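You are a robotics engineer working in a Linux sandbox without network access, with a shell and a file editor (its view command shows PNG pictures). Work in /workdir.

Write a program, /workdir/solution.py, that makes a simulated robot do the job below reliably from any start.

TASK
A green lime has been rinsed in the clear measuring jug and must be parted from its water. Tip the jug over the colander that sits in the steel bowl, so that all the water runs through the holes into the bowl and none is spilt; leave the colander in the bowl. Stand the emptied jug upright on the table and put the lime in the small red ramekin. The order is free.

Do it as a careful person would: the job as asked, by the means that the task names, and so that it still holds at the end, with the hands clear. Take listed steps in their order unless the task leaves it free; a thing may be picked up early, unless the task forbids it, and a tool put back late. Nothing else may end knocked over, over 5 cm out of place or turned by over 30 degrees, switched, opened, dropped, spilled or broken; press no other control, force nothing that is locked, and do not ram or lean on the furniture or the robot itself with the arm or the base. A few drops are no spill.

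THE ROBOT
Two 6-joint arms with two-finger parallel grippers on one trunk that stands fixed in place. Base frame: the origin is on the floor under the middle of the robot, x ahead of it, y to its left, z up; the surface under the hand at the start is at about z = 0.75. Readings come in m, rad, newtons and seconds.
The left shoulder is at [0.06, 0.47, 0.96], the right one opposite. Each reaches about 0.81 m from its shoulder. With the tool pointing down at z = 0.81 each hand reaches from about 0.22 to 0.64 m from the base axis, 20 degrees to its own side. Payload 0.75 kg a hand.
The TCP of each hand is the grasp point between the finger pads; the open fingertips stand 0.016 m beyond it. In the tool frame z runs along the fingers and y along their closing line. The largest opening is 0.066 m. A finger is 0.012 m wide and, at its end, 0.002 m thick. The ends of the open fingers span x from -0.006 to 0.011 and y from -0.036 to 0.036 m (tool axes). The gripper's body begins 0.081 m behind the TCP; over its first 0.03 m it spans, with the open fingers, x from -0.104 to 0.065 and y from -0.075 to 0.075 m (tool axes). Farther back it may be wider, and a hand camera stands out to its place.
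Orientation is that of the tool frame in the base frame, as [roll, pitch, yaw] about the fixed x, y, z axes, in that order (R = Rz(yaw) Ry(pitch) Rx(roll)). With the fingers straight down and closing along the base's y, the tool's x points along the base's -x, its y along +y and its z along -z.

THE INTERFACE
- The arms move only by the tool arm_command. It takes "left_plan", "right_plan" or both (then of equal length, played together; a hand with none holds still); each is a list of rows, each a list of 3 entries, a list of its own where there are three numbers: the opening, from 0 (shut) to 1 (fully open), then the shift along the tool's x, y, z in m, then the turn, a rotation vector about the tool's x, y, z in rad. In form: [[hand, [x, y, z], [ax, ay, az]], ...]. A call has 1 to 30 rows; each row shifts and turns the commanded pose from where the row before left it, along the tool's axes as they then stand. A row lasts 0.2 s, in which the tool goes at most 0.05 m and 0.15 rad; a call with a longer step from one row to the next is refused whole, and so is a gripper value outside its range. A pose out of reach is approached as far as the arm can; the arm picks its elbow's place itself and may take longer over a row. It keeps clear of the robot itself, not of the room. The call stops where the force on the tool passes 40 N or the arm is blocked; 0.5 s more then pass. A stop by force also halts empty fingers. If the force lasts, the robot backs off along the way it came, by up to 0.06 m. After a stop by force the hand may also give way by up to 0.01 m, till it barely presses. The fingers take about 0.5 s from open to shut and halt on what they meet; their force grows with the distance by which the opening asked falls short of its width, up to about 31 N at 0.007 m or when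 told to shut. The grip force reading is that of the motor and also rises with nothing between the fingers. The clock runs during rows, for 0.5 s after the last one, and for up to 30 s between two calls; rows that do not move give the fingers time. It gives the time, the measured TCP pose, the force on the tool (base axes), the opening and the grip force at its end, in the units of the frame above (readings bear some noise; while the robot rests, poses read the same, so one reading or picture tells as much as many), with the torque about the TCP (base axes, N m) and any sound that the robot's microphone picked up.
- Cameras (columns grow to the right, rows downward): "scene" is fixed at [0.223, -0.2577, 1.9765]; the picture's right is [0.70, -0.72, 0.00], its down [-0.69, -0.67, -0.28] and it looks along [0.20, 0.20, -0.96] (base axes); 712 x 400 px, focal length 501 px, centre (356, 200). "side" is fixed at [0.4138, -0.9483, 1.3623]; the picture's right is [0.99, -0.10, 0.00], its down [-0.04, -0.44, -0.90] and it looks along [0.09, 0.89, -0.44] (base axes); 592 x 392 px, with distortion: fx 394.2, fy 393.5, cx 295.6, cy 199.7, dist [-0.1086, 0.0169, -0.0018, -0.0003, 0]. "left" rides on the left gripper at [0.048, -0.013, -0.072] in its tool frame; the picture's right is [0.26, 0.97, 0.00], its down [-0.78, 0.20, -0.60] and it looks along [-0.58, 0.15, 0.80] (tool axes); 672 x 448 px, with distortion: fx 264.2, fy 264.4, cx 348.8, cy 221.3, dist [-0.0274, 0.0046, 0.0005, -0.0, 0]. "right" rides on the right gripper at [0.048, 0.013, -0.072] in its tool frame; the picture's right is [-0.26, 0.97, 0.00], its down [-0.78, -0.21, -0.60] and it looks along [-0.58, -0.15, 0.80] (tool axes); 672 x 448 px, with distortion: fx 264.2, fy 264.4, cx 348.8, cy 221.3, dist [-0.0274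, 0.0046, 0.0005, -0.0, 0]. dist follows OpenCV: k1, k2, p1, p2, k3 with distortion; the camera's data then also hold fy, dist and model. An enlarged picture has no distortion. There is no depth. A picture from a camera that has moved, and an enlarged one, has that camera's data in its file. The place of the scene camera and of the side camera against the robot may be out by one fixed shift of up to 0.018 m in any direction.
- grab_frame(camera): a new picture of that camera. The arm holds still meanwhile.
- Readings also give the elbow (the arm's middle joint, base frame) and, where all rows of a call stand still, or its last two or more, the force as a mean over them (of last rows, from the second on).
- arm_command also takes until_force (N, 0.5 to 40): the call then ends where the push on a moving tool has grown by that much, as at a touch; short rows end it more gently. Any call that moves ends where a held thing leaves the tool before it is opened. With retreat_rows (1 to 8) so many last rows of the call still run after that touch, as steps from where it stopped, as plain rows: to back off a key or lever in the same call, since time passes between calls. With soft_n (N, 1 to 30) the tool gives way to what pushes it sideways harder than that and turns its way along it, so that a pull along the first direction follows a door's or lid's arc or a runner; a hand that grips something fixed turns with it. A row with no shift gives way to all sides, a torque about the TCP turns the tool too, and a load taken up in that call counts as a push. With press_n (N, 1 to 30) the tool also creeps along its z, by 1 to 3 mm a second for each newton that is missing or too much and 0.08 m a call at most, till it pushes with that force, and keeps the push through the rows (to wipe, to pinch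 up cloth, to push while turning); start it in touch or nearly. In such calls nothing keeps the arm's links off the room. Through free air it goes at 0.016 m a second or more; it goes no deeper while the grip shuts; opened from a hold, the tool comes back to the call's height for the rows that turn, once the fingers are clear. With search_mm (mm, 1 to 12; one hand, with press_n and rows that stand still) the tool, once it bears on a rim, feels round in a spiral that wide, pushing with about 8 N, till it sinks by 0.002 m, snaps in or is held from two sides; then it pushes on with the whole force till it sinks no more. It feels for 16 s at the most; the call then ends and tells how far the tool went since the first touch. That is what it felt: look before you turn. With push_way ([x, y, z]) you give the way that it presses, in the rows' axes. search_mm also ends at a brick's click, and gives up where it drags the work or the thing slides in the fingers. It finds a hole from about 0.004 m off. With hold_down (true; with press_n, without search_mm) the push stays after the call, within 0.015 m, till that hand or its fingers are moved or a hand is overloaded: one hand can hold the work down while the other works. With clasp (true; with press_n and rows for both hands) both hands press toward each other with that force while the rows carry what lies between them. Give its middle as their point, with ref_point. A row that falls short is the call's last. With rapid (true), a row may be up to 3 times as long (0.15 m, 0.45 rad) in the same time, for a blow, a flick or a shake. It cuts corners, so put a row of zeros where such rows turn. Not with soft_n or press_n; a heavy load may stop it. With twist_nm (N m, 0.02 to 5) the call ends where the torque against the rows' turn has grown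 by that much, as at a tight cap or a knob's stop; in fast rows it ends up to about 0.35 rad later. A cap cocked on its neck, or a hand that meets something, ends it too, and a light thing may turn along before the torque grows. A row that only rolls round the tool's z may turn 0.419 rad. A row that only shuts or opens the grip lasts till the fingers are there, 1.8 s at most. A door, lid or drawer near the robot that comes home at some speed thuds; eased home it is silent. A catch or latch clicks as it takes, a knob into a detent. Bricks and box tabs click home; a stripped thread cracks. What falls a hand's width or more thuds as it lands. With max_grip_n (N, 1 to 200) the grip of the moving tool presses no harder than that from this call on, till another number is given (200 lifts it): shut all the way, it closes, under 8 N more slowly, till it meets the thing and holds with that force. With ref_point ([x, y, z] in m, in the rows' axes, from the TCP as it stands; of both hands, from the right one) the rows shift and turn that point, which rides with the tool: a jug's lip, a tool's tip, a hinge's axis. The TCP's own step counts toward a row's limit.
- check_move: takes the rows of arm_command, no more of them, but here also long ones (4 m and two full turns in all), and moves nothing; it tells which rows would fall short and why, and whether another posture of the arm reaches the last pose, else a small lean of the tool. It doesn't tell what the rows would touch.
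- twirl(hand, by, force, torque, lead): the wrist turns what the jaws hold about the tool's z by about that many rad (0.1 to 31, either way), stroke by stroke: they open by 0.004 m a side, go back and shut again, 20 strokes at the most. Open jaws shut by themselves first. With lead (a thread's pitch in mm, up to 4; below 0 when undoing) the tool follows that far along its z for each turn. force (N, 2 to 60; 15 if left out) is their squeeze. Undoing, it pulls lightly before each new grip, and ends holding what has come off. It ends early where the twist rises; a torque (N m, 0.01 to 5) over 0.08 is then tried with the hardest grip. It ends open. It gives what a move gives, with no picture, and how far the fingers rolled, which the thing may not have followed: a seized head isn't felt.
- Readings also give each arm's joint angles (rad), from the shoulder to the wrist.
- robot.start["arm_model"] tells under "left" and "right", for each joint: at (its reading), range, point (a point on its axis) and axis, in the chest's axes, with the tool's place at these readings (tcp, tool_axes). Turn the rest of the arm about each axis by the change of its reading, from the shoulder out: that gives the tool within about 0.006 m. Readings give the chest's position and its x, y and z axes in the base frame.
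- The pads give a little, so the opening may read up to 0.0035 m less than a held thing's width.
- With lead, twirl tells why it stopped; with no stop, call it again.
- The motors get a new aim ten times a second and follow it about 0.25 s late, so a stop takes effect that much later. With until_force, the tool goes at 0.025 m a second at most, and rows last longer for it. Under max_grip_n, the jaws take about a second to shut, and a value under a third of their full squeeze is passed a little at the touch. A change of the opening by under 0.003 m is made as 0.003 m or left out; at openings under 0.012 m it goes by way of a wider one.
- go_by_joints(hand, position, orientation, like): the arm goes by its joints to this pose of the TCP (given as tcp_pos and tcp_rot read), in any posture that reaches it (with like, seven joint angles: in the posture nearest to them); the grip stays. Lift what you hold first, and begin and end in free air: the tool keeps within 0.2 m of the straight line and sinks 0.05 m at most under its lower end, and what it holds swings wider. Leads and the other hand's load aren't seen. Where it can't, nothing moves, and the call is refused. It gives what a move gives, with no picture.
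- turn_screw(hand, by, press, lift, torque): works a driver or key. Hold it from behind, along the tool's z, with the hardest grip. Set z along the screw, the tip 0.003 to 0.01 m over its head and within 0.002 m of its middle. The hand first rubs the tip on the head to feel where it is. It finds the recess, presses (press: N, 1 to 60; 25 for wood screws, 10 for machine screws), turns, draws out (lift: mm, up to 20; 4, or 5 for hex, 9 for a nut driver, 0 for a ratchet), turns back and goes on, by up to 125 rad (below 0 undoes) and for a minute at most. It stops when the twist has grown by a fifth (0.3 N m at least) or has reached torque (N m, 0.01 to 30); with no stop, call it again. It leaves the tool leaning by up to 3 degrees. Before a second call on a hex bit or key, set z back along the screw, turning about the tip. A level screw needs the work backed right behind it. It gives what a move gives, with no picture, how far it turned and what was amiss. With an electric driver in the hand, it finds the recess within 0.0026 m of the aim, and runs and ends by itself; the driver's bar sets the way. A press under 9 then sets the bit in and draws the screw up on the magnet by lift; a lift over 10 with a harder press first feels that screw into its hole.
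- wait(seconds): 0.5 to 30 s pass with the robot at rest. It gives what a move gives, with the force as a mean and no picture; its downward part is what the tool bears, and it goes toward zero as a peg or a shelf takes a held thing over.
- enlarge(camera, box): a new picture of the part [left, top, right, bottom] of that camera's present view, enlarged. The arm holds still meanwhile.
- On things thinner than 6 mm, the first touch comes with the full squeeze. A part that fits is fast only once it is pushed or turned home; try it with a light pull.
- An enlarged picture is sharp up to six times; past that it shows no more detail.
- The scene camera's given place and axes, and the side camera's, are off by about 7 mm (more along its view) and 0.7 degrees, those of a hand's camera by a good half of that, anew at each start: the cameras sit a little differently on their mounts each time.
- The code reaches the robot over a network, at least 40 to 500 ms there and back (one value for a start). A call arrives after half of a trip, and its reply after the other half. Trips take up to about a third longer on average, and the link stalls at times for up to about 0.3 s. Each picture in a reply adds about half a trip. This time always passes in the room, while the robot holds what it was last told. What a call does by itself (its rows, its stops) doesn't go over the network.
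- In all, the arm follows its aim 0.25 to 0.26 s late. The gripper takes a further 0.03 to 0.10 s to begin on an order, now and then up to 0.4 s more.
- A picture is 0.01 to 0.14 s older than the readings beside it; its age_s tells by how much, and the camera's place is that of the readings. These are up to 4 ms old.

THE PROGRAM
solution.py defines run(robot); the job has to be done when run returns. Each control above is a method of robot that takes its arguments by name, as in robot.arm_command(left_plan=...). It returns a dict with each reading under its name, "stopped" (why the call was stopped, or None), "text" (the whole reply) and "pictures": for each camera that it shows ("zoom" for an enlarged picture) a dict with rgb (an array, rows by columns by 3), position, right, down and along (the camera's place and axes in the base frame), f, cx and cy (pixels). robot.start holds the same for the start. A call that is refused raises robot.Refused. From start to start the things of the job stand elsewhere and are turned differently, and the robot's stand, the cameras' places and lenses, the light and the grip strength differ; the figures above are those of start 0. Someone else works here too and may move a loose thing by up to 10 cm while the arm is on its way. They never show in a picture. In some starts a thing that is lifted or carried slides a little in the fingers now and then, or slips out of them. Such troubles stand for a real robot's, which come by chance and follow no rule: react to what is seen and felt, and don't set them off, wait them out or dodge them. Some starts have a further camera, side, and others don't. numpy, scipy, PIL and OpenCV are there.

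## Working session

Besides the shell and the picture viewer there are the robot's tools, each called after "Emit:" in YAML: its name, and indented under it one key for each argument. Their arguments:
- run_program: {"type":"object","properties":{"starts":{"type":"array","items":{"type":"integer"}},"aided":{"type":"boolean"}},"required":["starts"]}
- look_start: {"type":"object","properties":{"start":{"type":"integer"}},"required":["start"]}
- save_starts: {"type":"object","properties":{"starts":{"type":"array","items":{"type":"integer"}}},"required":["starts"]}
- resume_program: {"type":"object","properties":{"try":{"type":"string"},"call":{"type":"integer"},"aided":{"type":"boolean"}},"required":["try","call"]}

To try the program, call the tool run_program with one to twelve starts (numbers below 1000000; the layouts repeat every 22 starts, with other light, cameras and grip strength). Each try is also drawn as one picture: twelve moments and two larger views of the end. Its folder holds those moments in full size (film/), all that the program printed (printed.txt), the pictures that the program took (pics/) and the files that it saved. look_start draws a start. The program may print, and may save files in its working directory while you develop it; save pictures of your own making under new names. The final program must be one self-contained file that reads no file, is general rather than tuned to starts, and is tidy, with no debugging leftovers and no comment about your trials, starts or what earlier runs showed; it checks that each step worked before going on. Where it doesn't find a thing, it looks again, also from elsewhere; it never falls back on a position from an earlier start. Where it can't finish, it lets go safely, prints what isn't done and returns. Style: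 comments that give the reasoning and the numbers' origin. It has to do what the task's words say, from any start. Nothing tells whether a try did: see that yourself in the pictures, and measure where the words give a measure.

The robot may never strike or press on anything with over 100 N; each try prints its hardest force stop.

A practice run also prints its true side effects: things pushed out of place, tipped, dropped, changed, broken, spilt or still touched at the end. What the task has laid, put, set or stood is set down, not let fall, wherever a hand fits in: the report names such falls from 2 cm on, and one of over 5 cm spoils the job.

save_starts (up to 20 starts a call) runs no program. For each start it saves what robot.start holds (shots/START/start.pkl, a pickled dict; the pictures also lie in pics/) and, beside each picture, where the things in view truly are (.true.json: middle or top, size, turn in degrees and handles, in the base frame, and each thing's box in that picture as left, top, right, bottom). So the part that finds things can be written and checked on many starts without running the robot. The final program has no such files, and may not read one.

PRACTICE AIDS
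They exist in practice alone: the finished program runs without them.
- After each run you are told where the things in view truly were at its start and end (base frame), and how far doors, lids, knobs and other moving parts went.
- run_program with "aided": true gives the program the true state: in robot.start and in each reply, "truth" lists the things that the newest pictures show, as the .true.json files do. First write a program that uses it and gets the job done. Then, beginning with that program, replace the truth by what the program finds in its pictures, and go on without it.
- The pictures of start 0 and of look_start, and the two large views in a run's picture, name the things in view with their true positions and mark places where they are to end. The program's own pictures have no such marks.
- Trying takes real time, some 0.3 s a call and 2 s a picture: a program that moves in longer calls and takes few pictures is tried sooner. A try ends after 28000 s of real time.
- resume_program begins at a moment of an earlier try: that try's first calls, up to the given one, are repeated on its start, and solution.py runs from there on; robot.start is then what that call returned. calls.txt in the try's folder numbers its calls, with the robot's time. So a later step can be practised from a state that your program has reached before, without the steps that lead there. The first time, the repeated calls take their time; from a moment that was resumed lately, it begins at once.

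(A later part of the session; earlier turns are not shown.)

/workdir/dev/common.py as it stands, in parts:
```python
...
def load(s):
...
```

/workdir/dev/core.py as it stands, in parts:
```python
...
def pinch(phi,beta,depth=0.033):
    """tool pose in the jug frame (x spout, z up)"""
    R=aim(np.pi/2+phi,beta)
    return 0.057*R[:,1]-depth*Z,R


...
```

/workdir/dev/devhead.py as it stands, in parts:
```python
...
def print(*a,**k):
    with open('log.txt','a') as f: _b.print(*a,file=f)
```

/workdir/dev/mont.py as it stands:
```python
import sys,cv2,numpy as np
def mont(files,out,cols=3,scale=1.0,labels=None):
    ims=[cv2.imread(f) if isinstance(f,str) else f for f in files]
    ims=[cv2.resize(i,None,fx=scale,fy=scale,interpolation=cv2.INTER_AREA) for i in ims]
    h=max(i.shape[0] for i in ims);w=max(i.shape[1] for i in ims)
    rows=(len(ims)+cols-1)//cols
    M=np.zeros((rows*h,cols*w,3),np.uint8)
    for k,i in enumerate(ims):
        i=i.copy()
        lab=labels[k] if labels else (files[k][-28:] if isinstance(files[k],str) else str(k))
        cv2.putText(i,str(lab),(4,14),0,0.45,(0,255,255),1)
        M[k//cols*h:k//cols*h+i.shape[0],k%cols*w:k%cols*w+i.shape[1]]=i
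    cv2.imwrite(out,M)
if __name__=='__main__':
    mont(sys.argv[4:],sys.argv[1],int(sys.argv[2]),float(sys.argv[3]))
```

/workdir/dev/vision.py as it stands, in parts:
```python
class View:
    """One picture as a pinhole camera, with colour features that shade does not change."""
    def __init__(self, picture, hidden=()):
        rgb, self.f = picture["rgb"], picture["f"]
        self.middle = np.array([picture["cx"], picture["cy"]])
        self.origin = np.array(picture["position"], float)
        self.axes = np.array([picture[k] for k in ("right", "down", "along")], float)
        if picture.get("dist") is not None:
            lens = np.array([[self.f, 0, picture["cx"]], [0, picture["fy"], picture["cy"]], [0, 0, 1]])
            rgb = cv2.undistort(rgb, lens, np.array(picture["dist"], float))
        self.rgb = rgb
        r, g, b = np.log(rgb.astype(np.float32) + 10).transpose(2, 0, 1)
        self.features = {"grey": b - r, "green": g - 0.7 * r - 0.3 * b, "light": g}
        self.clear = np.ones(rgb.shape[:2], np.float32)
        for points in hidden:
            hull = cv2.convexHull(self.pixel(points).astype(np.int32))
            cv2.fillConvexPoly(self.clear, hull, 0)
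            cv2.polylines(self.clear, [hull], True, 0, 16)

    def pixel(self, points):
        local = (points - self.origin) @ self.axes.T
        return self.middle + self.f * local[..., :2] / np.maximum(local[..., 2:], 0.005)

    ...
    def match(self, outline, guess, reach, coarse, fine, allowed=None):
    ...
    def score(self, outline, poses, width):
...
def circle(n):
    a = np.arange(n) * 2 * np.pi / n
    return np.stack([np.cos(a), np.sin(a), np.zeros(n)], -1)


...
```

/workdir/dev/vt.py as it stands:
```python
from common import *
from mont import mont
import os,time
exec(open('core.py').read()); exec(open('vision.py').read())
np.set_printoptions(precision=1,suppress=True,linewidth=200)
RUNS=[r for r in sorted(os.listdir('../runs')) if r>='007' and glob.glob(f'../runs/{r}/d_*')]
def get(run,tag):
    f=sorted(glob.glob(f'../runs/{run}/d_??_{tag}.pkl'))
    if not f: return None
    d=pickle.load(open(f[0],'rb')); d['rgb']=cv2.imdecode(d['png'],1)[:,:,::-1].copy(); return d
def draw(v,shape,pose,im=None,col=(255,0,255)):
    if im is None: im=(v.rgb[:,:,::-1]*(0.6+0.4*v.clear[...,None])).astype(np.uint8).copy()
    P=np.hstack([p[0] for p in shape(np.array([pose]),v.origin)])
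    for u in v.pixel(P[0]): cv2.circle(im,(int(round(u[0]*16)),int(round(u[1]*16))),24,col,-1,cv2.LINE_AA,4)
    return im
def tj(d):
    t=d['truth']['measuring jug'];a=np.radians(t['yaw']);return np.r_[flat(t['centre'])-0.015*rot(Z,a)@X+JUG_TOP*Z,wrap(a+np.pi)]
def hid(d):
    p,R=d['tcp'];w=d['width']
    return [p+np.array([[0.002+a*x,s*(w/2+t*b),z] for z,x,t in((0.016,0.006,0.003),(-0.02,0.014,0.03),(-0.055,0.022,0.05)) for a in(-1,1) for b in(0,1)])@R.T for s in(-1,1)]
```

View /workdir/dev/m1.png

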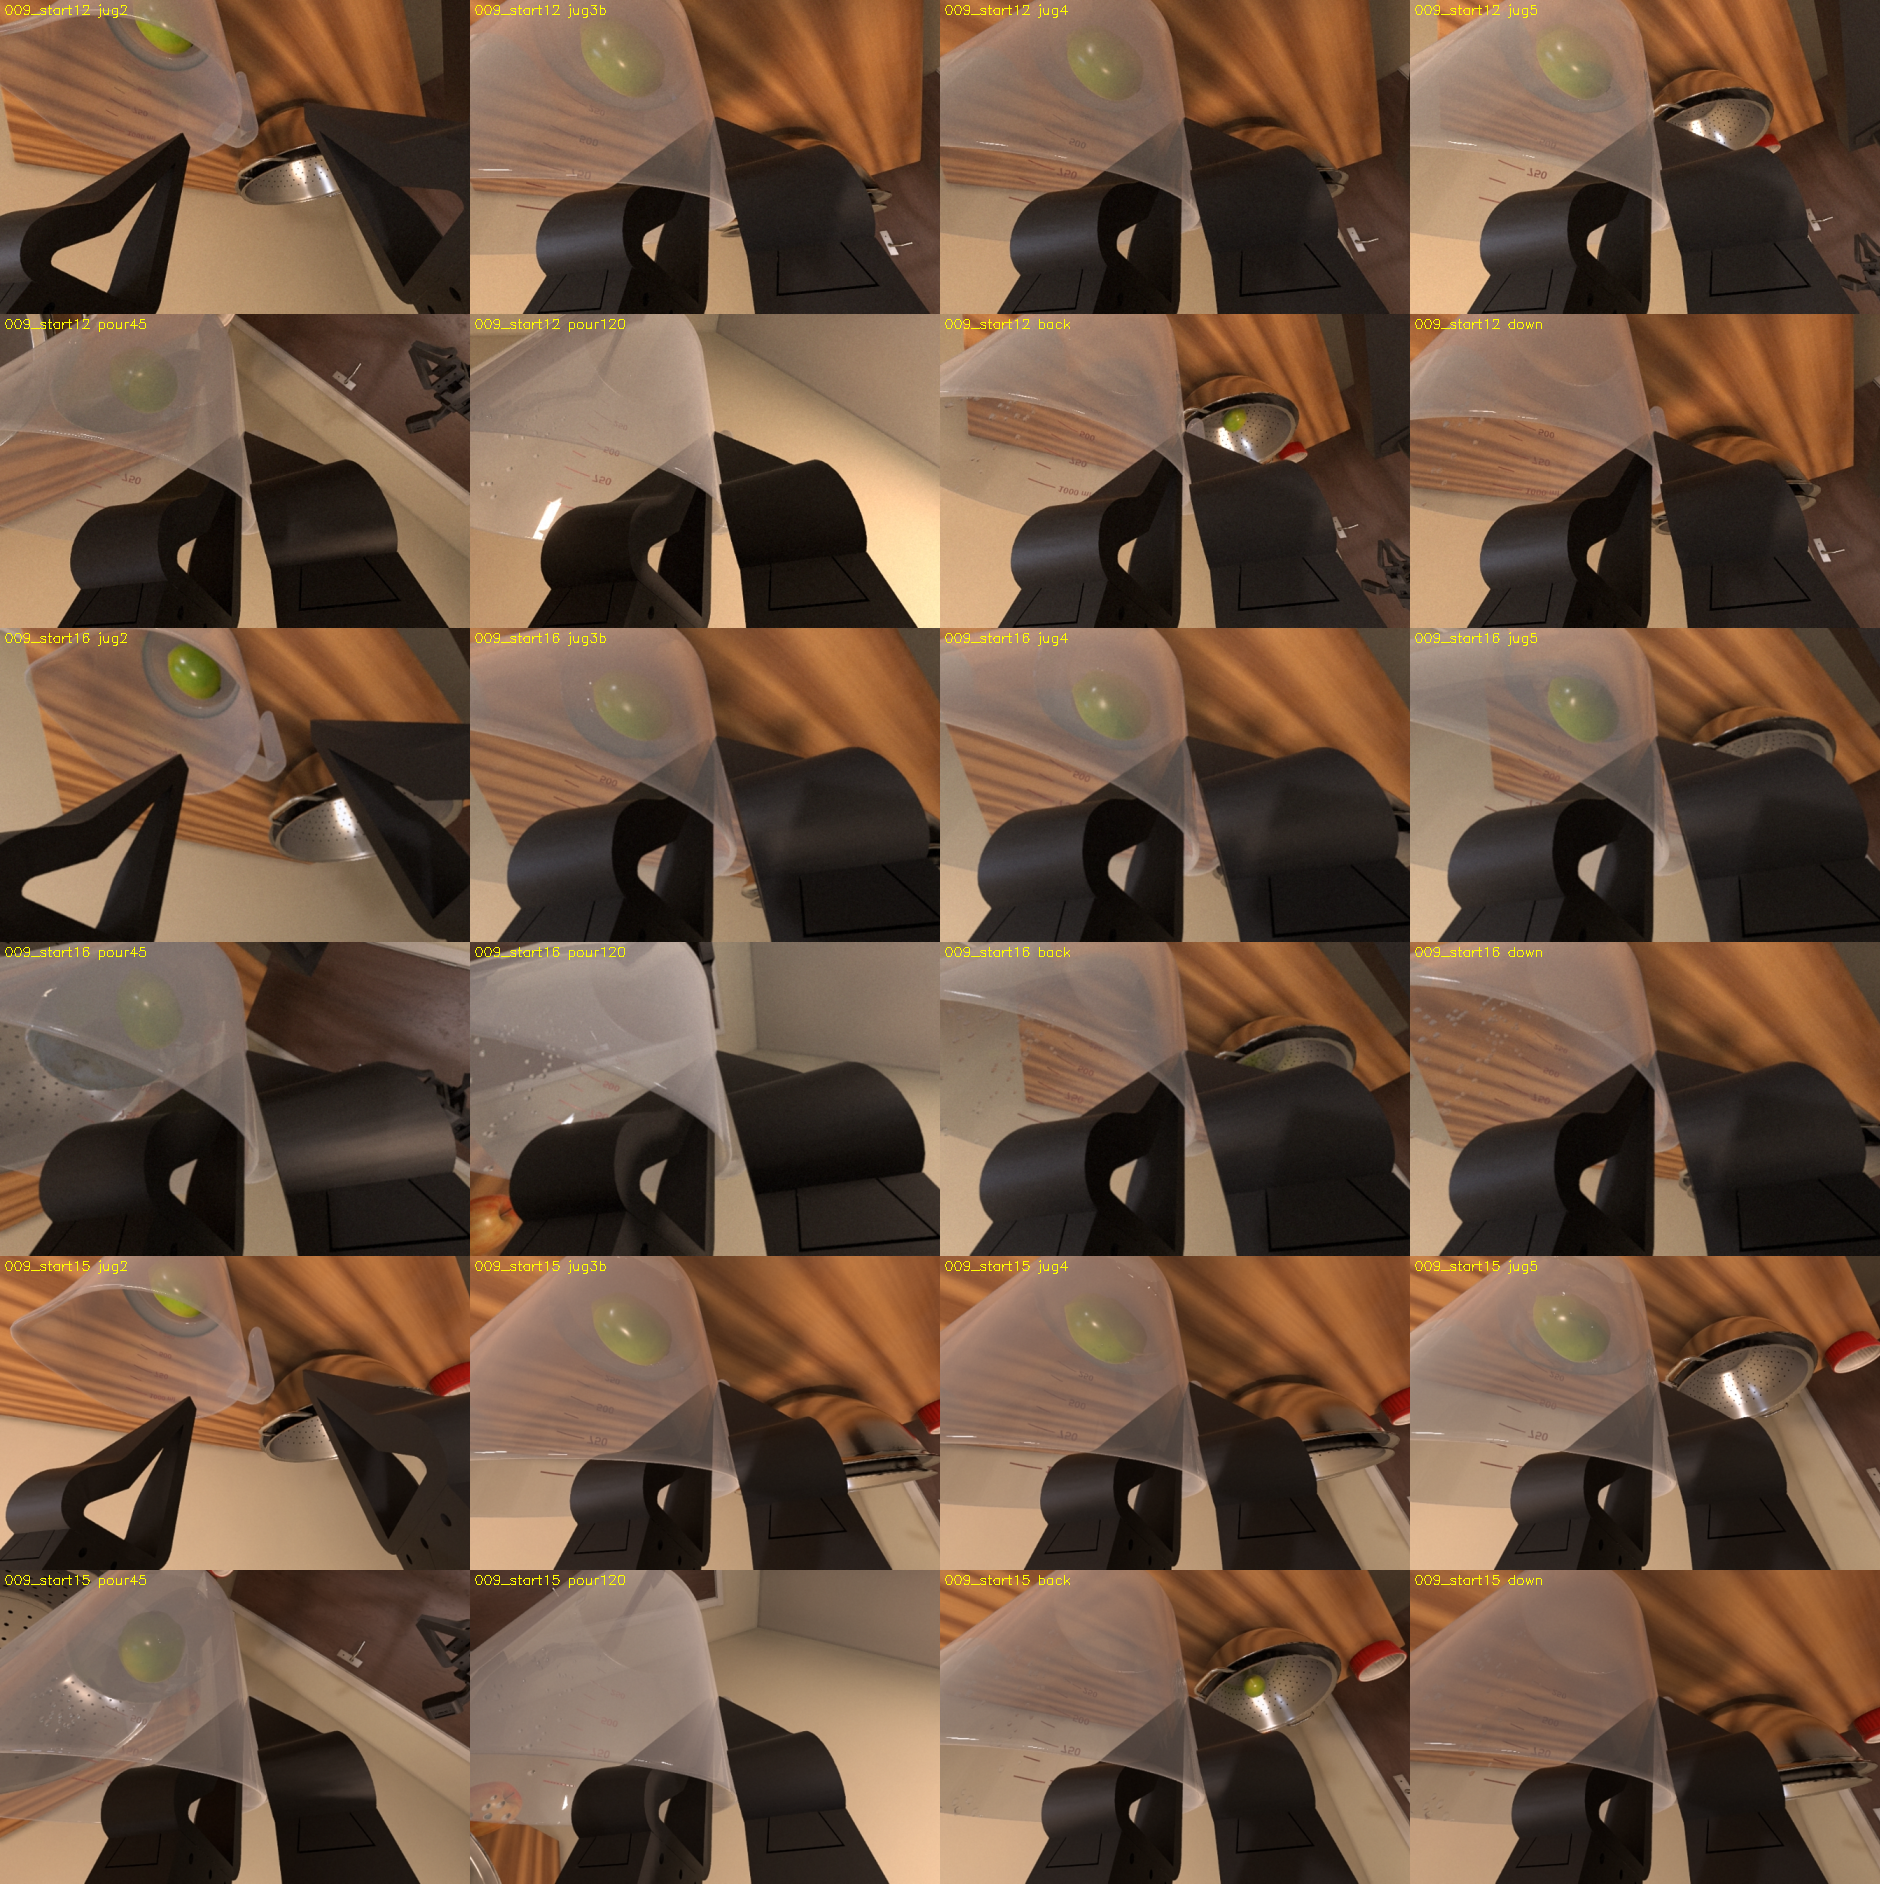

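```bash
cd /workdir/dev; cat > v6.py <<'EOF'
exec(open('vt.py').read())
np.set_printoptions(precision=3,suppress=True,linewidth=200)
for run in RUNS:
    for tag in('jug1','col1'):
        d=get(run,tag);p,R=d['tcp']
        print(run,tag,(d['position']-p)@R,d['along']@R,d['right']@R,d['rgb'].shape,round(d['f']),round(d['cx']),round(d['cy']),d.get('model'),end=' | ')
    d=get(run,'scene');print(d['rgb'].shape,d['f'])
d,T,B=load(0); print(d.keys()); print(d['pictures'].keys(), d['pictures']['left'].keys())
EOF
python3 v6.py; ls ../shots | wc -l
```

```text
007_start0 jug1 [ 0.049  0.012 -0.072] [-0.577 -0.152  0.802] [-0.255  0.967 -0.   ] (448, 672, 3) 264 349 221 radial | 007_start0 col1 [ 0.048 -0.012 -0.073] [-0.576  0.154  0.803] [ 0.257  0.966 -0.001] (448, 672, 3) 264 349 221 radial | (400, 712, 3) 501.0
008_start1 jug1 [ 0.048  0.013 -0.072] [-0.579 -0.152  0.801] [-0.255  0.967 -0.001] (448, 672, 3) 264 349 221 radial | 008_start1 col1 [ 0.046 -0.013 -0.073] [-0.579  0.153  0.801] [0.257 0.966 0.001] (448, 672, 3) 264 349 221 radial | (400, 712, 3) 343.6
008_start10 jug1 [ 0.048  0.014 -0.072] [-0.576 -0.152  0.803] [-0.253  0.967  0.002] (448, 672, 3) 264 349 221 radial | 008_start10 col1 [ 0.048 -0.014 -0.073] [-0.578  0.154  0.801] [0.258 0.966 0.   ] (448, 672, 3) 264 349 221 radial | (400, 712, 3) 302.1
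008_start11 jug1 [ 0.048  0.012 -0.072] [-0.577 -0.152  0.803] [-0.257  0.967 -0.001] (448, 672, 3) 264 349 221 radial | 008_start11 col1 [ 0.048 -0.012 -0.073] [-0.576  0.152  0.803] [0.255 0.967 0.   ] (448, 672, 3) 264 349 221 radial | (400, 712, 3) 407.1
008_start2 jug1 [ 0.048  0.012 -0.072] [-0.576 -0.153  0.803] [-0.256  0.967 -0.   ] (448, 672, 3) 264 349 221 radial | 008_start2 col1 [ 0.049 -0.012 -0.073] [-0.577  0.152  0.802] [0.257 0.966 0.001] (448, 672, 3) 264 349 221 radial | (400, 712, 3) 334.2
008_start3 jug1 [ 0.048  0.013 -0.072] [-0.577 -0.152  0.803] [-0.255  0.967 -0.   ] (448, 672, 3) 264 349 221 radial | 008_start3 col1 [ 0.048 -0.014 -0.073] [-0.577  0.154  0.802] [ 0.257  0.967 -0.001] (448, 672, 3) 264 349 221 radial | (400, 712, 3) 351.6
008_start4 jug1 [ 0.049  0.013 -0.072] [-0.577 -0.152  0.803] [-0.256  0.967 -0.001] (448, 672, 3) 264 349 221 radial | 008_start4 col1 [ 0.047 -0.013 -0.073] [-0.577  0.15   0.803] [0.254 0.967 0.001] (448, 672, 3) 264 349 221 radial | (400, 712, 3) 549.5
008_start5 jug1 [ 0.048  0.013 -0.073] [-0.577 -0.152  0.803] [-0.256  0.967 -0.   ] (448, 672, 3) 264 349 221 radial | 008_start5 col1 [ 0.048 -0.014 -0.073] [-0.577  0.151  0.803] [0.255 0.967 0.001] (448, 672, 3) 264 349 221 radial | (400, 712, 3) 353.1
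008_start6 jug1 [ 0.048  0.012 -0.073] [-0.577 -0.154  0.802] [-0.257  0.966  0.001] (448, 672, 3) 264 349 221 radial | 008_start6 col1 [ 0.049 -0.012 -0.073] [-0.579  0.153  0.801] [0.256 0.967 0.001] (448, 672, 3) 264 349 221 radial | (400, 712, 3) 451.0
008_start7 jug1 [ 0.048  0.013 -0.073] [-0.578 -0.152  0.802] [-0.256  0.967 -0.   ] (448, 672, 3) 264 349 221 radial | 008_start7 col1 [ 0.049 -0.013 -0.073] [-0.577  0.154  0.802] [ 0.255  0.967 -0.002] (448, 672, 3) 264 349 221 radial | (400, 712, 3) 309.8
008_start8 jug1 [ 0.048  0.013 -0.072] [-0.577 -0.153  0.802] [-0.255  0.967  0.001] (448, 672, 3) 264 349 221 radial | 008_start8 col1 [ 0.048 -0.014 -0.073] [-0.577  0.154  0.802] [ 0.257  0.967 -0.   ] (448, 672, 3) 264 349 221 radial | (400, 712, 3) 549.5
008_start9 jug1 [ 0.048  0.013 -0.072] [-0.575 -0.154  0.804] [-0.257  0.966  0.001] (448, 672, 3) 264 349 221 radial | 008_start9 col1 [ 0.047 -0.013 -0.073] [-0.579  0.151  0.801] [0.256 0.967 0.003] (448, 672, 3) 264 349 221 radial | (400, 712, 3) 345.8
009_start12 jug1 [ 0.048  0.014 -0.071] [-0.576 -0.149  0.804] [-0.253  0.967 -0.002] (448, 672, 3) 264 349 221 radial | 009_start12 col1 [ 0.048 -0.014 -0.073] [-0.577  0.152  0.802] [0.255 0.967 0.   ] (448, 672, 3) 264 349 221 radial | (400, 712, 3) 376.1
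009_start13 jug1 [ 0.048  0.013 -0.072] [-0.576 -0.153  0.803] [-0.256  0.967  0.001] (448, 672, 3) 264 349 221 radial | 009_start13 col1 [ 0.049 -0.013 -0.073] [-0.577  0.152  0.803] [0.257 0.967 0.001] (448, 672, 3) 264 349 221 radial | (400, 712, 3) 375.2
009_start14 jug1 [ 0.048  0.013 -0.071] [-0.575 -0.15   0.804] [-0.255  0.967 -0.002] (448, 672, 3) 264 349 221 radial | 009_start14 col1 [ 0.048 -0.014 -0.073] [-0.576  0.154  0.803] [ 0.257  0.966 -0.001] (448, 672, 3) 264 349 221 radial | (400, 712, 3) 509.9
009_start15 jug1 [ 0.049  0.013 -0.072] [-0.58  -0.153  0.8  ] [-0.255  0.967 -0.   ] (448, 672, 3) 264 349 221 radial | 009_start15 col1 [ 0.047 -0.013 -0.073] [-0.576  0.152  0.803] [ 0.255  0.967 -0.001] (448, 672, 3) 264 349 221 radial | (400, 712, 3) 549.5
009_start16 jug1 [ 0.049  0.013 -0.072] [-0.578 -0.152  0.802] [-0.256  0.967 -0.001] (448, 672, 3) 264 349 221 radial | 009_start16 col1 [ 0.048 -0.012 -0.073] [-0.576  0.154  0.803] [ 0.256  0.967 -0.001] (448, 672, 3) 264 349 221 radial | (400, 712, 3) 324.1
009_start17 jug1 [ 0.049  0.013 -0.073] [-0.576 -0.151  0.803] [-0.255  0.967 -0.002] (448, 672, 3) 264 349 221 radial | 009_start17 col1 [ 0.048 -0.012 -0.073] [-0.576  0.152  0.803] [0.257 0.966 0.001] (448, 672, 3) 264 349 221 radial | (400, 712, 3) 383.1
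009_start18 jug1 [ 0.048  0.013 -0.072] [-0.579 -0.149  0.802] [-0.253  0.967 -0.003] (448, 672, 3) 264 349 221 radial | 009_start18 col1 [ 0.047 -0.013 -0.073] [-0.576  0.153  0.803] [0.257 0.966 0.   ] (448, 672, 3) 264 349 221 radial | (400, 712, 3) 324.6
009_start19 jug1 [ 0.048  0.013 -0.072] [-0.578 -0.153  0.802] [-0.256  0.967 -0.   ] (448, 672, 3) 264 349 221 radial | 009_start19 col1 [ 0.049 -0.013 -0.073] [-0.578  0.155  0.801] [ 0.257  0.966 -0.002] (448, 672, 3) 264 349 221 radial | (400, 712, 3) 378.2
009_start20 jug1 [ 0.048  0.013 -0.073] [-0.577 -0.154  0.802] [-0.255  0.967  0.002] (448, 672, 3) 264 349 221 radial | 009_start20 col1 [ 0.048 -0.012 -0.073] [-0.577  0.155  0.801] [ 0.257  0.966 -0.002] (448, 672, 3) 264 349 221 radial | (400, 712, 3) 478.2
009_start21 jug1 [ 0.048  0.012 -0.072] [-0.576 -0.153  0.803] [-0.255  0.967  0.001] (448, 672, 3) 264 349 221 radial | 009_start21 col1 [ 0.049 -0.013 -0.073] [-0.578  0.152  0.802] [0.256 0.967 0.002] (448, 672, 3) 264 349 221 radial | (400, 712, 3) 543.0
009_start26 jug1 [ 0.048  0.012 -0.072] [-0.577 -0.151  0.803] [-0.255  0.967 -0.001] (448, 672, 3) 264 349 221 radial | 009_start26 col1 [ 0.049 -0.013 -0.073] [-0.576  0.152  0.803] [0.256 0.967 0.   ] (448, 672, 3) 264 349 221 radial | (400, 712, 3) 549.5
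009_start33 jug1 [ 0.048  0.013 -0.073] [-0.578 -0.152  0.802] [-0.257  0.966 -0.002] (448, 672, 3) 264 349 221 radial | 009_start33 col1 [ 0.049 -0.013 -0.073] [-0.576  0.152  0.803] [ 0.254  0.967 -0.   ] (448, 672, 3) 264 349 221 radial | (400, 712, 3) 549.5
dict_keys(['stopped', 'text', 't', 'left_tcp_pos', 'left_tcp_rot', 'left_ft_force', 'left_wrist_torque', 'left_grip_width', 'left_grip_force', 'left_joint angles', 'left_elbow', 'right_tcp_pos', 'right_tcp_rot', 'right_ft_force', 'right_wrist_torque', 'right_grip_width', 'right_grip_force', 'right_joint angles', 'right_elbow', 'chest position', 'chest axes', 'pictures', 'arm_model'])
dict_keys(['scene', 'right', 'left', 'side']) dict_keys(['position', 'right', 'down', 'along', 'f', 'cx', 'cy', 'fy', 'dist', 'model', 'age_s', 'rgb'])
40
```

```bash
cd /workdir/dev; cat > v7.py <<'EOF'
exec(open('vt.py').read())
ims=[];lab=[]
for run in RUNS[:24]:
    d=get(run,'lime1') or get(run,'col1');p,R=d['tcp'];v=View(d)
    im=(255*(v.rgb[:,:,::-1]/255.)**0.6).astype(np.uint8).copy()
    for s in(-1,1):
        for x in(-0.006,0.011):
            for y in(0.033,0.036):
                u=v.pixel(p+R@[x,s*y,0.016]); cv2.circle(im,(int(u[0]),int(u[1])),1,(0,0,255) if x>0 else (255,0,0),-1)
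    ims.append(im[120:300,200:500]);lab.append(run)
mont(ims,'m1.png',6,1.05,lab)
EOF
python3 v7.py
```

```text
(no output)
```

View /workdir/dev/m1.png

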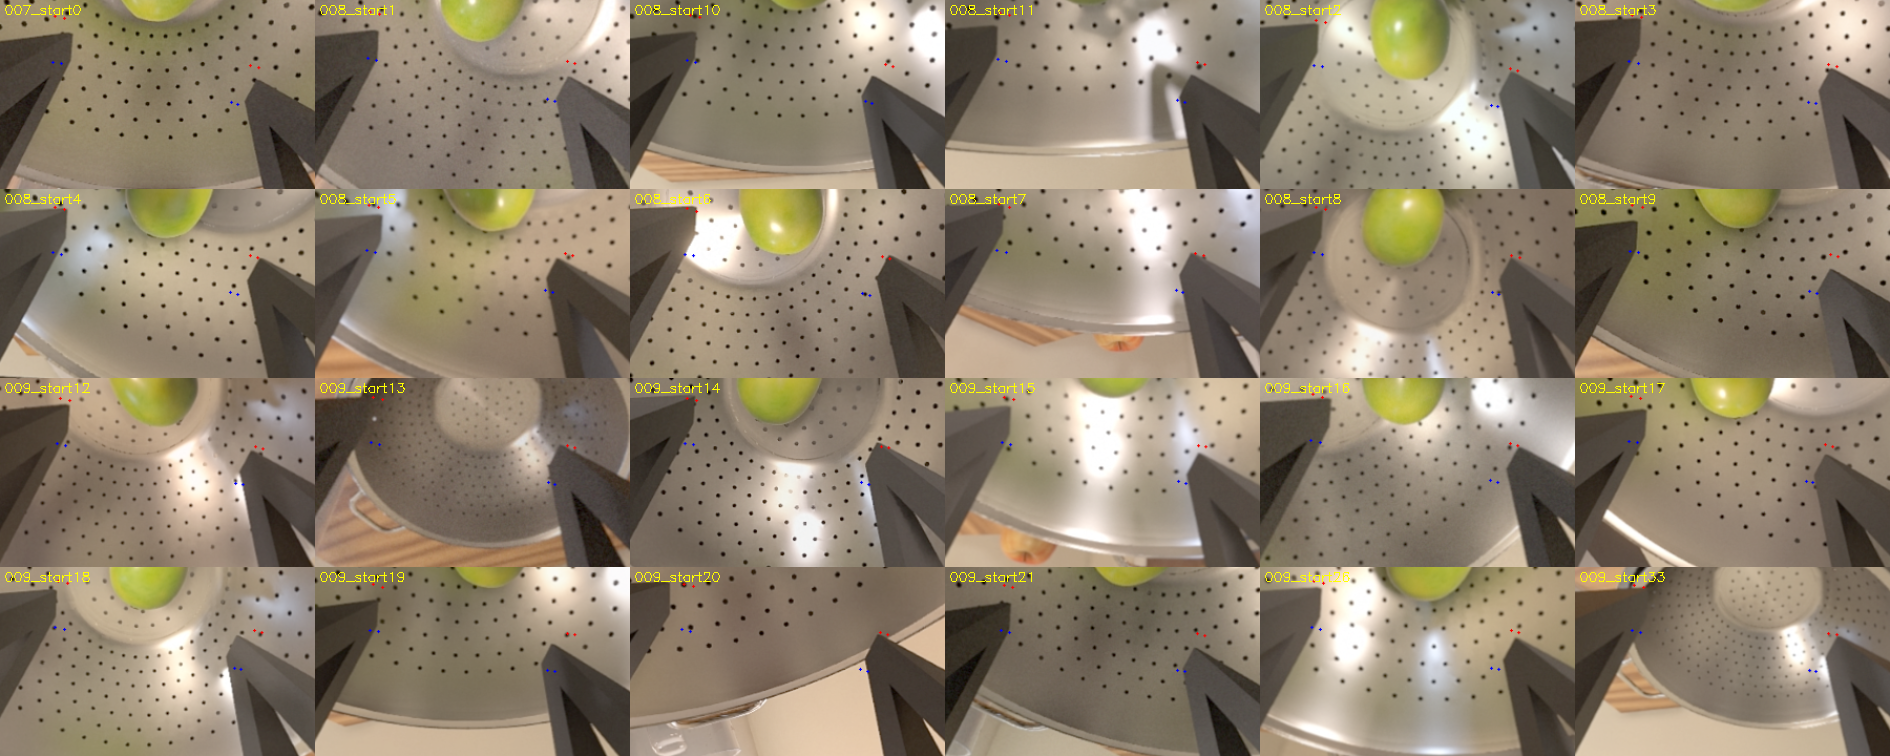

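```bash
cd /workdir/dev; sed -i 's/"light": g}/"light": g, "dark": -g}/' vision.py; cat > v8.py <<'EOF'
exec(open('vt.py').read())
def finger_outline(R,a,b,a2,L=0.03):
    d=np.linspace(0.002,L,7)
    P=[];N=[]
    for s in(-1,1):
        P+=[[0.006+a*k,s*(0.035+b*k),0.016-k] for k in d]; N+=[[1,0,0]]*7
        P+=[[-0.006-a2*k,s*0.033,0.016-k] for k in d]; N+=[[0,-s,0]]*7
        P+=[[x,s*0.033,0.016] for x in(-0.004,0,0.004)]; N+=[[0,-s,0]]*3
    P=np.array(P)@R.T;N=np.array(N,float)@R.T
    def outline(poses,eye):
        yield poses[:,None]+P,N,'dark',0.6
    return outline
if __name__=='__main__':
  V=[]
  for run in RUNS[:12]:
    for tag in('lime1','jug1'):
        d=get(run,tag)
        if d: V.append((View(d),d['tcp']))
  for a,b,a2 in [(0.25,0.45,0.25),(0.15,0.45,0.25),(0.35,0.45,0.25),(0.25,0.35,0.25),(0.25,0.55,0.25),(0.25,0.45,0.15),(0.25,0.45,0.35),(0.15,0.45,0.15),(0.1,0.45,0.1),(0.2,0.45,0.2)]:
    S=[];O=[]
    for v,(p,R) in V:
        j,s=v.match(finger_outline(R,a,b,a2),p,[0.01]*3,0.002,0.0005); S.append(s);O.append((j-p)@R*1000)
    print(a,b,a2,'%.3f'%np.mean(S),np.mean(O[::2],0),np.mean(O[1::2],0),np.std(O,0))
EOF
python3 v8.py
```

```text
0.25 0.45 0.25 0.510 [ 5.1 -0.6 -8.8] [ 3.9  1.2 -9. ] [2.5 2.2 3.4]
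0.15 0.45 0.25 0.535 [ 5.6 -0.6 -5.9] [ 3.9  0.5 -3.9] [2.8 2.3 5.2]
0.35 0.45 0.25 0.407 [  4.7  -0.9 -10.6] [ 2.1 -0.1 -8.4] [3.1 2.4 5.9]
0.25 0.35 0.25 0.552 [ 5.1 -0.8 -9. ] [ 3.8  0.9 -7.3] [2.4 2.4 4.2]
0.25 0.55 0.25 0.459 [ 4.9 -0.8 -9.4] [  3.7   1.3 -10.6] [2.5 2.2 2.9]
0.25 0.45 0.15 0.550 [ 4.  -0.7 -5.9] [ 2.7  1.  -6.2] [2.6 2.4 3.9]
0.25 0.45 0.35 0.426 [ 5.2 -0.4 -8.3] [ 4.3  0.4 -9.6] [2.7 2.3 5.2]
0.15 0.45 0.15 0.619 [ 4.4 -0.5 -2.5] [ 2.8  0.4 -0.6] [2.6 2.2 4.2]
0.1 0.45 0.1 0.519 [ 4.2 -0.5 -2. ] [2.9 0.6 0.5] [2.6 2.  4.5]
0.2 0.45 0.2 0.598 [ 4.9 -0.8 -6.1] [ 3.1  0.5 -4.1] [2.8 2.3 4.6]
```

```bash
cd /workdir/dev; cat > v8.py <<'EOF'
exec(open('vt.py').read())
def finger_outline(R,xt,xb,a,b,a2,L=0.04):
    d=np.linspace(0.002,L,7)
    P=[];N=[]
    for s in(-1,1):
        P+=[[xt+a*k,s*(0.035+b*k),0.016-k] for k in d]; N+=[[1,0,0]]*7
        P+=[[xb-a2*k,s*0.033,0.016-k] for k in d]; N+=[[0,-s,0]]*7
        P+=[[x,s*0.033,0.016] for x in(xb+0.002,(xt+xb)/2,xt-0.002)]; N+=[[0,-s,0]]*3
    P=np.array(P)@R.T;N=np.array(N,float)@R.T
    def outline(poses,eye):
        yield poses[:,None]+P,N,'dark',0.6
    return outline
if __name__=='__main__':
  V=[]
  for run in RUNS:
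    for tag in('lime1','jug1'):
        d=get(run,tag)
        if d: V.append((View(d),d['tcp']))
  x=np.array([0.0085,-0.002,0.16,0.42,0.15]); st=np.array([0.001,0.001,0.02,0.03,0.02])
  O=[np.zeros(3)]*len(V)
  def ev(x,O,reach=0.001,c=0.001):
    S=[];O2=[]
    for (v,(p,R)),o in zip(V,O):
        j,s=v.match(finger_outline(R,*x),p+o,[reach]*3,c,0.0005); S.append(s);O2.append(j-p)
    return np.mean(S),O2,S
  best,O,_=ev(x,O,0.01,0.002)
  for it in range(3):
    for k in range(5):
        for sg in(-1,1):
            y=x.copy();y[k]+=sg*st[k]; s,O2,_=ev(y,O)
            if s>best: best,O,x=s,O2,y; break
    T=np.array([o@R*1000 for o,(v,(p,R)) in zip(O,V)])
    print(np.round(x*1000,1),'%.3f'%best,T.mean(0),T.std(0),flush=True); st*=0.6
  best,O,S=ev(x,[np.zeros(3)]*len(V),0.01,0.002)
  T=np.array([o@R*1000 for o,(v,(p,R)) in zip(O,V)]);print(best,T.mean(0),T.std(0),np.round(100*np.array(S)))
EOF
time python3 v8.py
```

```text
[  9.5  -2.  180.  450.  150. ] 0.656 [-0.6 -0.1 -1.4] [3.4 2.2 3.8]
[  8.9  -2.  192.  450.  162. ] 0.673 [-0.4 -0.2 -1.1] [3.4 2.3 3.8]
[  8.5  -2.  192.  450.  169.2] 0.681 [-0.1 -0.2 -1. ] [3.4 2.3 3.9]
0.6795497 [-0.1 -0.2 -1. ] [3.5 2.3 3.8] [75. 56. 63. 59. 75. 61. 83. 63. 78. 68. 70. 62. 75. 73. 69. 69. 76. 72. 73. 73. 46. 62. 73. 66. 76. 66. 65. 66. 65. 63. 64. 79. 65. 61. 62. 77. 66. 74. 65. 88. 63. 71. 59. 73. 57. 62.]
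real	0m18.703s
user	0m18.144s
sys	0m0.833s
```

```bash
cd /workdir/dev; cat > v9.py <<'EOF'
__name__='x'
exec(open('v8.py').read())
x=[0.0085,-0.002,0.19,0.45,0.17]
ims=[];lab=[]
for run in RUNS:
    out=[]
    st=int(run.split('start')[1]); S=load(st)[0]
    for side,tags in(('left',('col1','lime1')),('right',('jug1','released'))):
        ds=[dict(S['pictures'][side],tcp=(np.array(S[side+'_tcp_pos']),Rot.from_euler('xyz',S[side+'_tcp_rot']).as_matrix()))]+[get(run,t) for t in tags]
        for d in ds:
            if d is None: continue
            p,R=d['tcp'];v=View(d); p=v.origin-R@[0.048,-0.013 if side=='left' else 0.013,-0.072]
            o=finger_outline(R,*x);j,s=v.match(o,p,[0.012]*3,0.002,0.0005); out.append('%s%.2f'%(np.round((j-p)@R*1000).astype(int),s))
            if d is ds[0]: ims.append(draw(v,o,j)[100:380,100:580]);lab.append(run)
        out.append('|')
    print(run,*out)
mont(ims[:24],'m1.png',6,0.66,lab)
EOF
time python3 v9.py
```

```text
007_start0 [-1  2 -1]0.61 [-1  2 -2]0.75 [-1  2 -1]0.74 | [-1 -4  5]0.69 [ 0 -3  3]0.56 [ 1 -2 -1]0.53 |
008_start1 [ 0  0 -3]0.56 [ 0  0 -3]0.77 [-1  0 -2]0.63 | [-2 -2  2]0.70 [-2 -3  2]0.59 [ 1  1 -5]0.60 |
008_start10 [-4 -1  4]0.63 [-3 -1  2]0.70 [-4 -1  3]0.74 | [ 2  2 -7]0.68 [ 2  3 -7]0.61 [ 1  2 -4]0.65 |
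008_start11 [ 1 -4 -4]0.69 [ 1 -4 -4]0.79 [ 1 -4 -4]0.82 | [-2  4  9]0.69 [-2  4 11]0.66 [1 6 4]0.62 |
008_start2 [ 2 -2 -3]0.63 [ 2 -2 -3]0.75 [ 2 -2 -3]0.76 | [-3 -1  2]0.68 [-3 -3  5]0.68 [-4 -3  5]0.70 |
008_start3 [ 3  0 -1]0.67 [ 2 -1 -1]0.68 [ 3 -1 -1]0.71 | [ 3 -1 -4]0.66 [ 3 -1 -5]0.61 [ 3 -1 -5]0.66 |
008_start4 [ 4  0 -3]0.67 [ 4  0 -3]0.72 [ 3  0 -4]0.73 | [ 2  4 -4]0.76 [ 2  4 -3]0.73 [ 2  4 -3]0.68 |
008_start5 [-2 -2  6]0.55 [-2 -1  5]0.73 [-2 -1  6]0.68 | [-2  1 -4]0.71 [-2  2 -5]0.68 [-2  2 -4]0.75 |
008_start6 [  8   2 -15]0.51 [ 4  0 -2]0.75 [ 4  0 -3]0.75 | [ 0  1 -7]0.72 [-1  1 -4]0.71 [-1  1 -4]0.73 |
008_start7 [ 2 -3  1]0.61 [ 2 -3  1]0.77 [ 2 -3  1]0.73 | [ 2  3 -6]0.72 [ 2  3 -6]0.70 [ 2  3 -5]0.65 |
008_start8 [ 2 -1 -1]0.62 [ 2 -2 -2]0.77 [ 2 -2  0]0.45 | [-2  2  1]0.69 [-2  1  3]0.62 [ 1  4 -3]0.60 |
008_start9 [ 0  0 -6]0.70 [ 0  0 -5]0.82 [ 0 -1 -6]0.71 | [-4  2  4]0.72 [-4  2  5]0.65 [-4  2  5]0.72 |
009_start12 [-1  0  1]0.64 [0 0 0]0.74 [0 0 2]0.77 | [-1  0  1]0.73 [-1  1  1]0.65 [-1  1 -1]0.71 |
009_start13 [ 2 -4 -2]0.69 [ 2 -4 -2]0.72 | [ 9  3 -4]0.65 [ 9  3 -4]0.69 [ 9  3 -3]0.70 |
009_start14 [ 1 -2  3]0.65 [ 2 -2  2]0.77 [ 1 -2  4]0.66 | [-1  1  2]0.74 [0 2 1]0.65 [-1  1  1]0.66 |
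009_start15 [ 1  0 -2]0.63 [ 0  0 -2]0.73 [ 0  0 -2]0.64 | [-8  0  4]0.70 [-9 -1  6]0.64 [-8  0  4]0.65 |
009_start16 [ 3  1 -1]0.61 [ 3  1 -1]0.71 [ 2  1 -1]0.80 | [ 5  3 -3]0.72 [ 5  3 -2]0.64 [ 5  3 -4]0.65 |
009_start17 [-2  1  1]0.61 [-2  0  0]0.72 [-2  1  1]0.62 | [-3 -2  0]0.71 [-4 -2  2]0.63 [-3 -1  0]0.61 |
009_start18 [-1 -5  3]0.70 [-1 -4  3]0.77 [-1 -4  4]0.78 | [-4  2  4]0.72 [-4  2  3]0.66 [-4  2  4]0.70 |
009_start19 [-6 -3  5]0.60 [-5 -3  3]0.81 [-5 -3  3]0.76 | [ 1 -2  0]0.66 [ 1 -2 -1]0.64 [ 2 -2 -2]0.68 |
009_start20 [ 5 -6 -8]0.70 [ 5 -6 -8]0.90 [ 4 -6 -7]0.87 | [-4  4  0]0.67 [-4  4  0]0.62 [-4  4  1]0.70 |
009_start21 [-3  0 -2]0.69 [-3  0 -2]0.75 [-3  0 -2]0.70 | [-5  0 -2]0.71 [-6  0 -1]0.58 [-6  0 -2]0.64 |
009_start26 [ 3 -1 -4]0.66 [ 3 -2 -4]0.74 [ 3 -1 -3]0.72 | [-2 -1  2]0.69 [-3 -2  4]0.57 [-1 -1  2]0.55 |
009_start33 [ 4  2 -2]0.59 [ 3  2 -2]0.70 | [-4 -2 -1]0.72 [-5 -3  1]0.62 [-5 -2  0]0.66 |
real	0m8.:00s
user	0m8.848s
sys	0m0.656s
```

View /workdir/dev/m1.png

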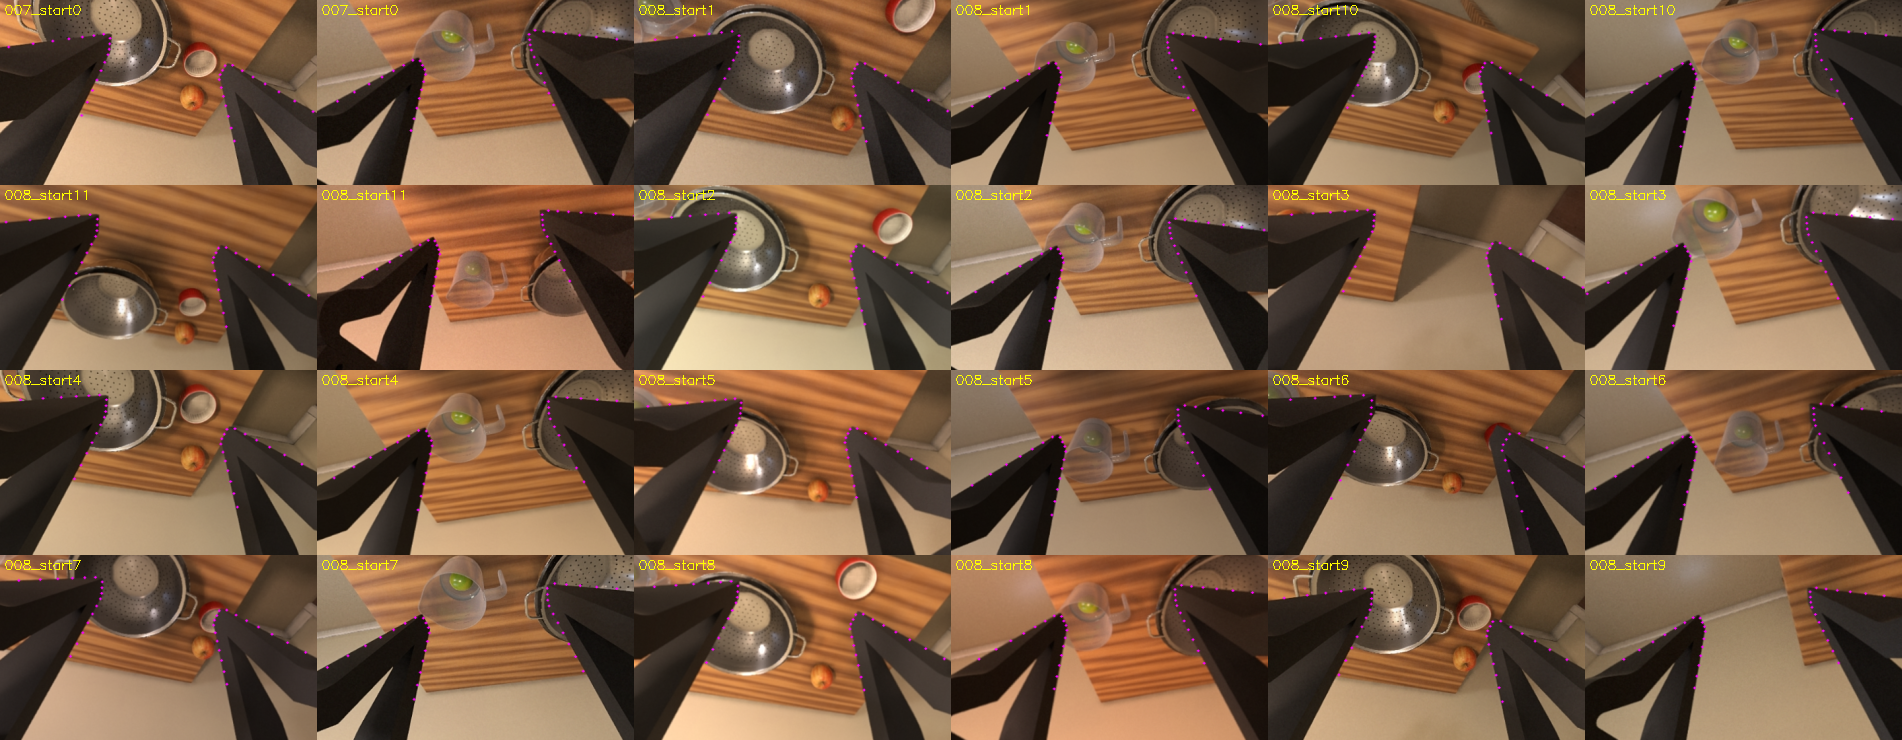

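```bash
cd /workdir/dev; grep -h TEXT ../runs/*/log.txt | sed 's/[0-9.-]\+/#/g' | sort | uniq -c | sort -rn | head -20; grep -h "^grip" ../runs/009*/log.txt | awk '{print $NF}' | sort | uniq -c; cat > v10.py <<'EOF'
__name__='x'
exec(open('v8.py').read())
import re
x=[0.0085,-0.002,0.19,0.45,0.17]
ims=[];lab=[]
for run in RUNS:
    d=get(run,'jug1');p,R=d['tcp'];v=View(d); j,s=v.match(finger_outline(R,*x),p,[0.012]*3,0.002,0.0005); off=(j-p)@R
    log=open(f'../runs/{run}/log.txt').read()
    m=re.findall(r'pour plan \S+ \((\d+), (\d+)',log)[-1]; phi,beta=np.radians([int(m[0]),int(m[1])])
    gp,gR=pinch(phi,beta,0.0)
    out=[]
    for tag in('jug3b','jug4','jug5','pour45','pour120','back','down'):
        d=get(run,tag)
        if d is None: continue
        p,R=d['tcp'];v=View(d); v.origin=v.origin-R@off
        up=R@gR.T@Z
        a=-np.sign(0)-np.radians(np.arange(6,26,2))
        ringp=np.stack([0.06*np.sin(a),-0.06*np.cos(a)+0.057,0*a],-1)  # along, across
        fwd=np.cross(R[:,1],up)
        P=np.outer(ringp[:,0],fwd)-np.outer(ringp[:,1],R[:,1])*1+0
        P=np.outer(0.06*np.sin(a),fwd)+np.outer(0.06*np.cos(a)-0.059,R[:,1])
        def o(poses,eye): yield poses[:,None]+P,-up,'dark',0.3
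        ds=np.arange(-0.012,0.045,0.001)
        sc=v.score(o,p+np.outer(ds,up),0.001); k=sc.argmax()
        out.append('%s %d %.2f'%(tag[:5],round(ds[k]*1000),sc[k]))
        if tag in('jug4','back'): ims.append(draw(v,o,p+ds[k]*up)[100:400,150:450]);lab.append(run[9:]+' %d'%round(ds[k]*1000))
    print(run,m,*out,sep=' | ')
mont(ims,'m1.png',10,0.63,lab)
EOF
python3 v10.py
```

```text
     17    TEXT stopped in row # (right hand): the force on the tool passed its limit at # N (the readings are from after the stop); the commanded pose is now the measured one
     16    TEXT heard: thud
      2    TEXT stopped in row # (left hand): the force on the tool passed its limit at # N (the readings are from after the stop); the commanded pose is now the measured one
     56 NoneTraceback (most recent call last):
  File "/workdir/dev/v10.py", line 8, in <module>
    log=open(f'../runs/{run}/log.txt').read()
        ~~~~^^^^^^^^^^^^^^^^^^^^^^^^^^
FileNotFoundError: [Errno 2] No such file or directory: '../runs/007_start0/log.txt'
```

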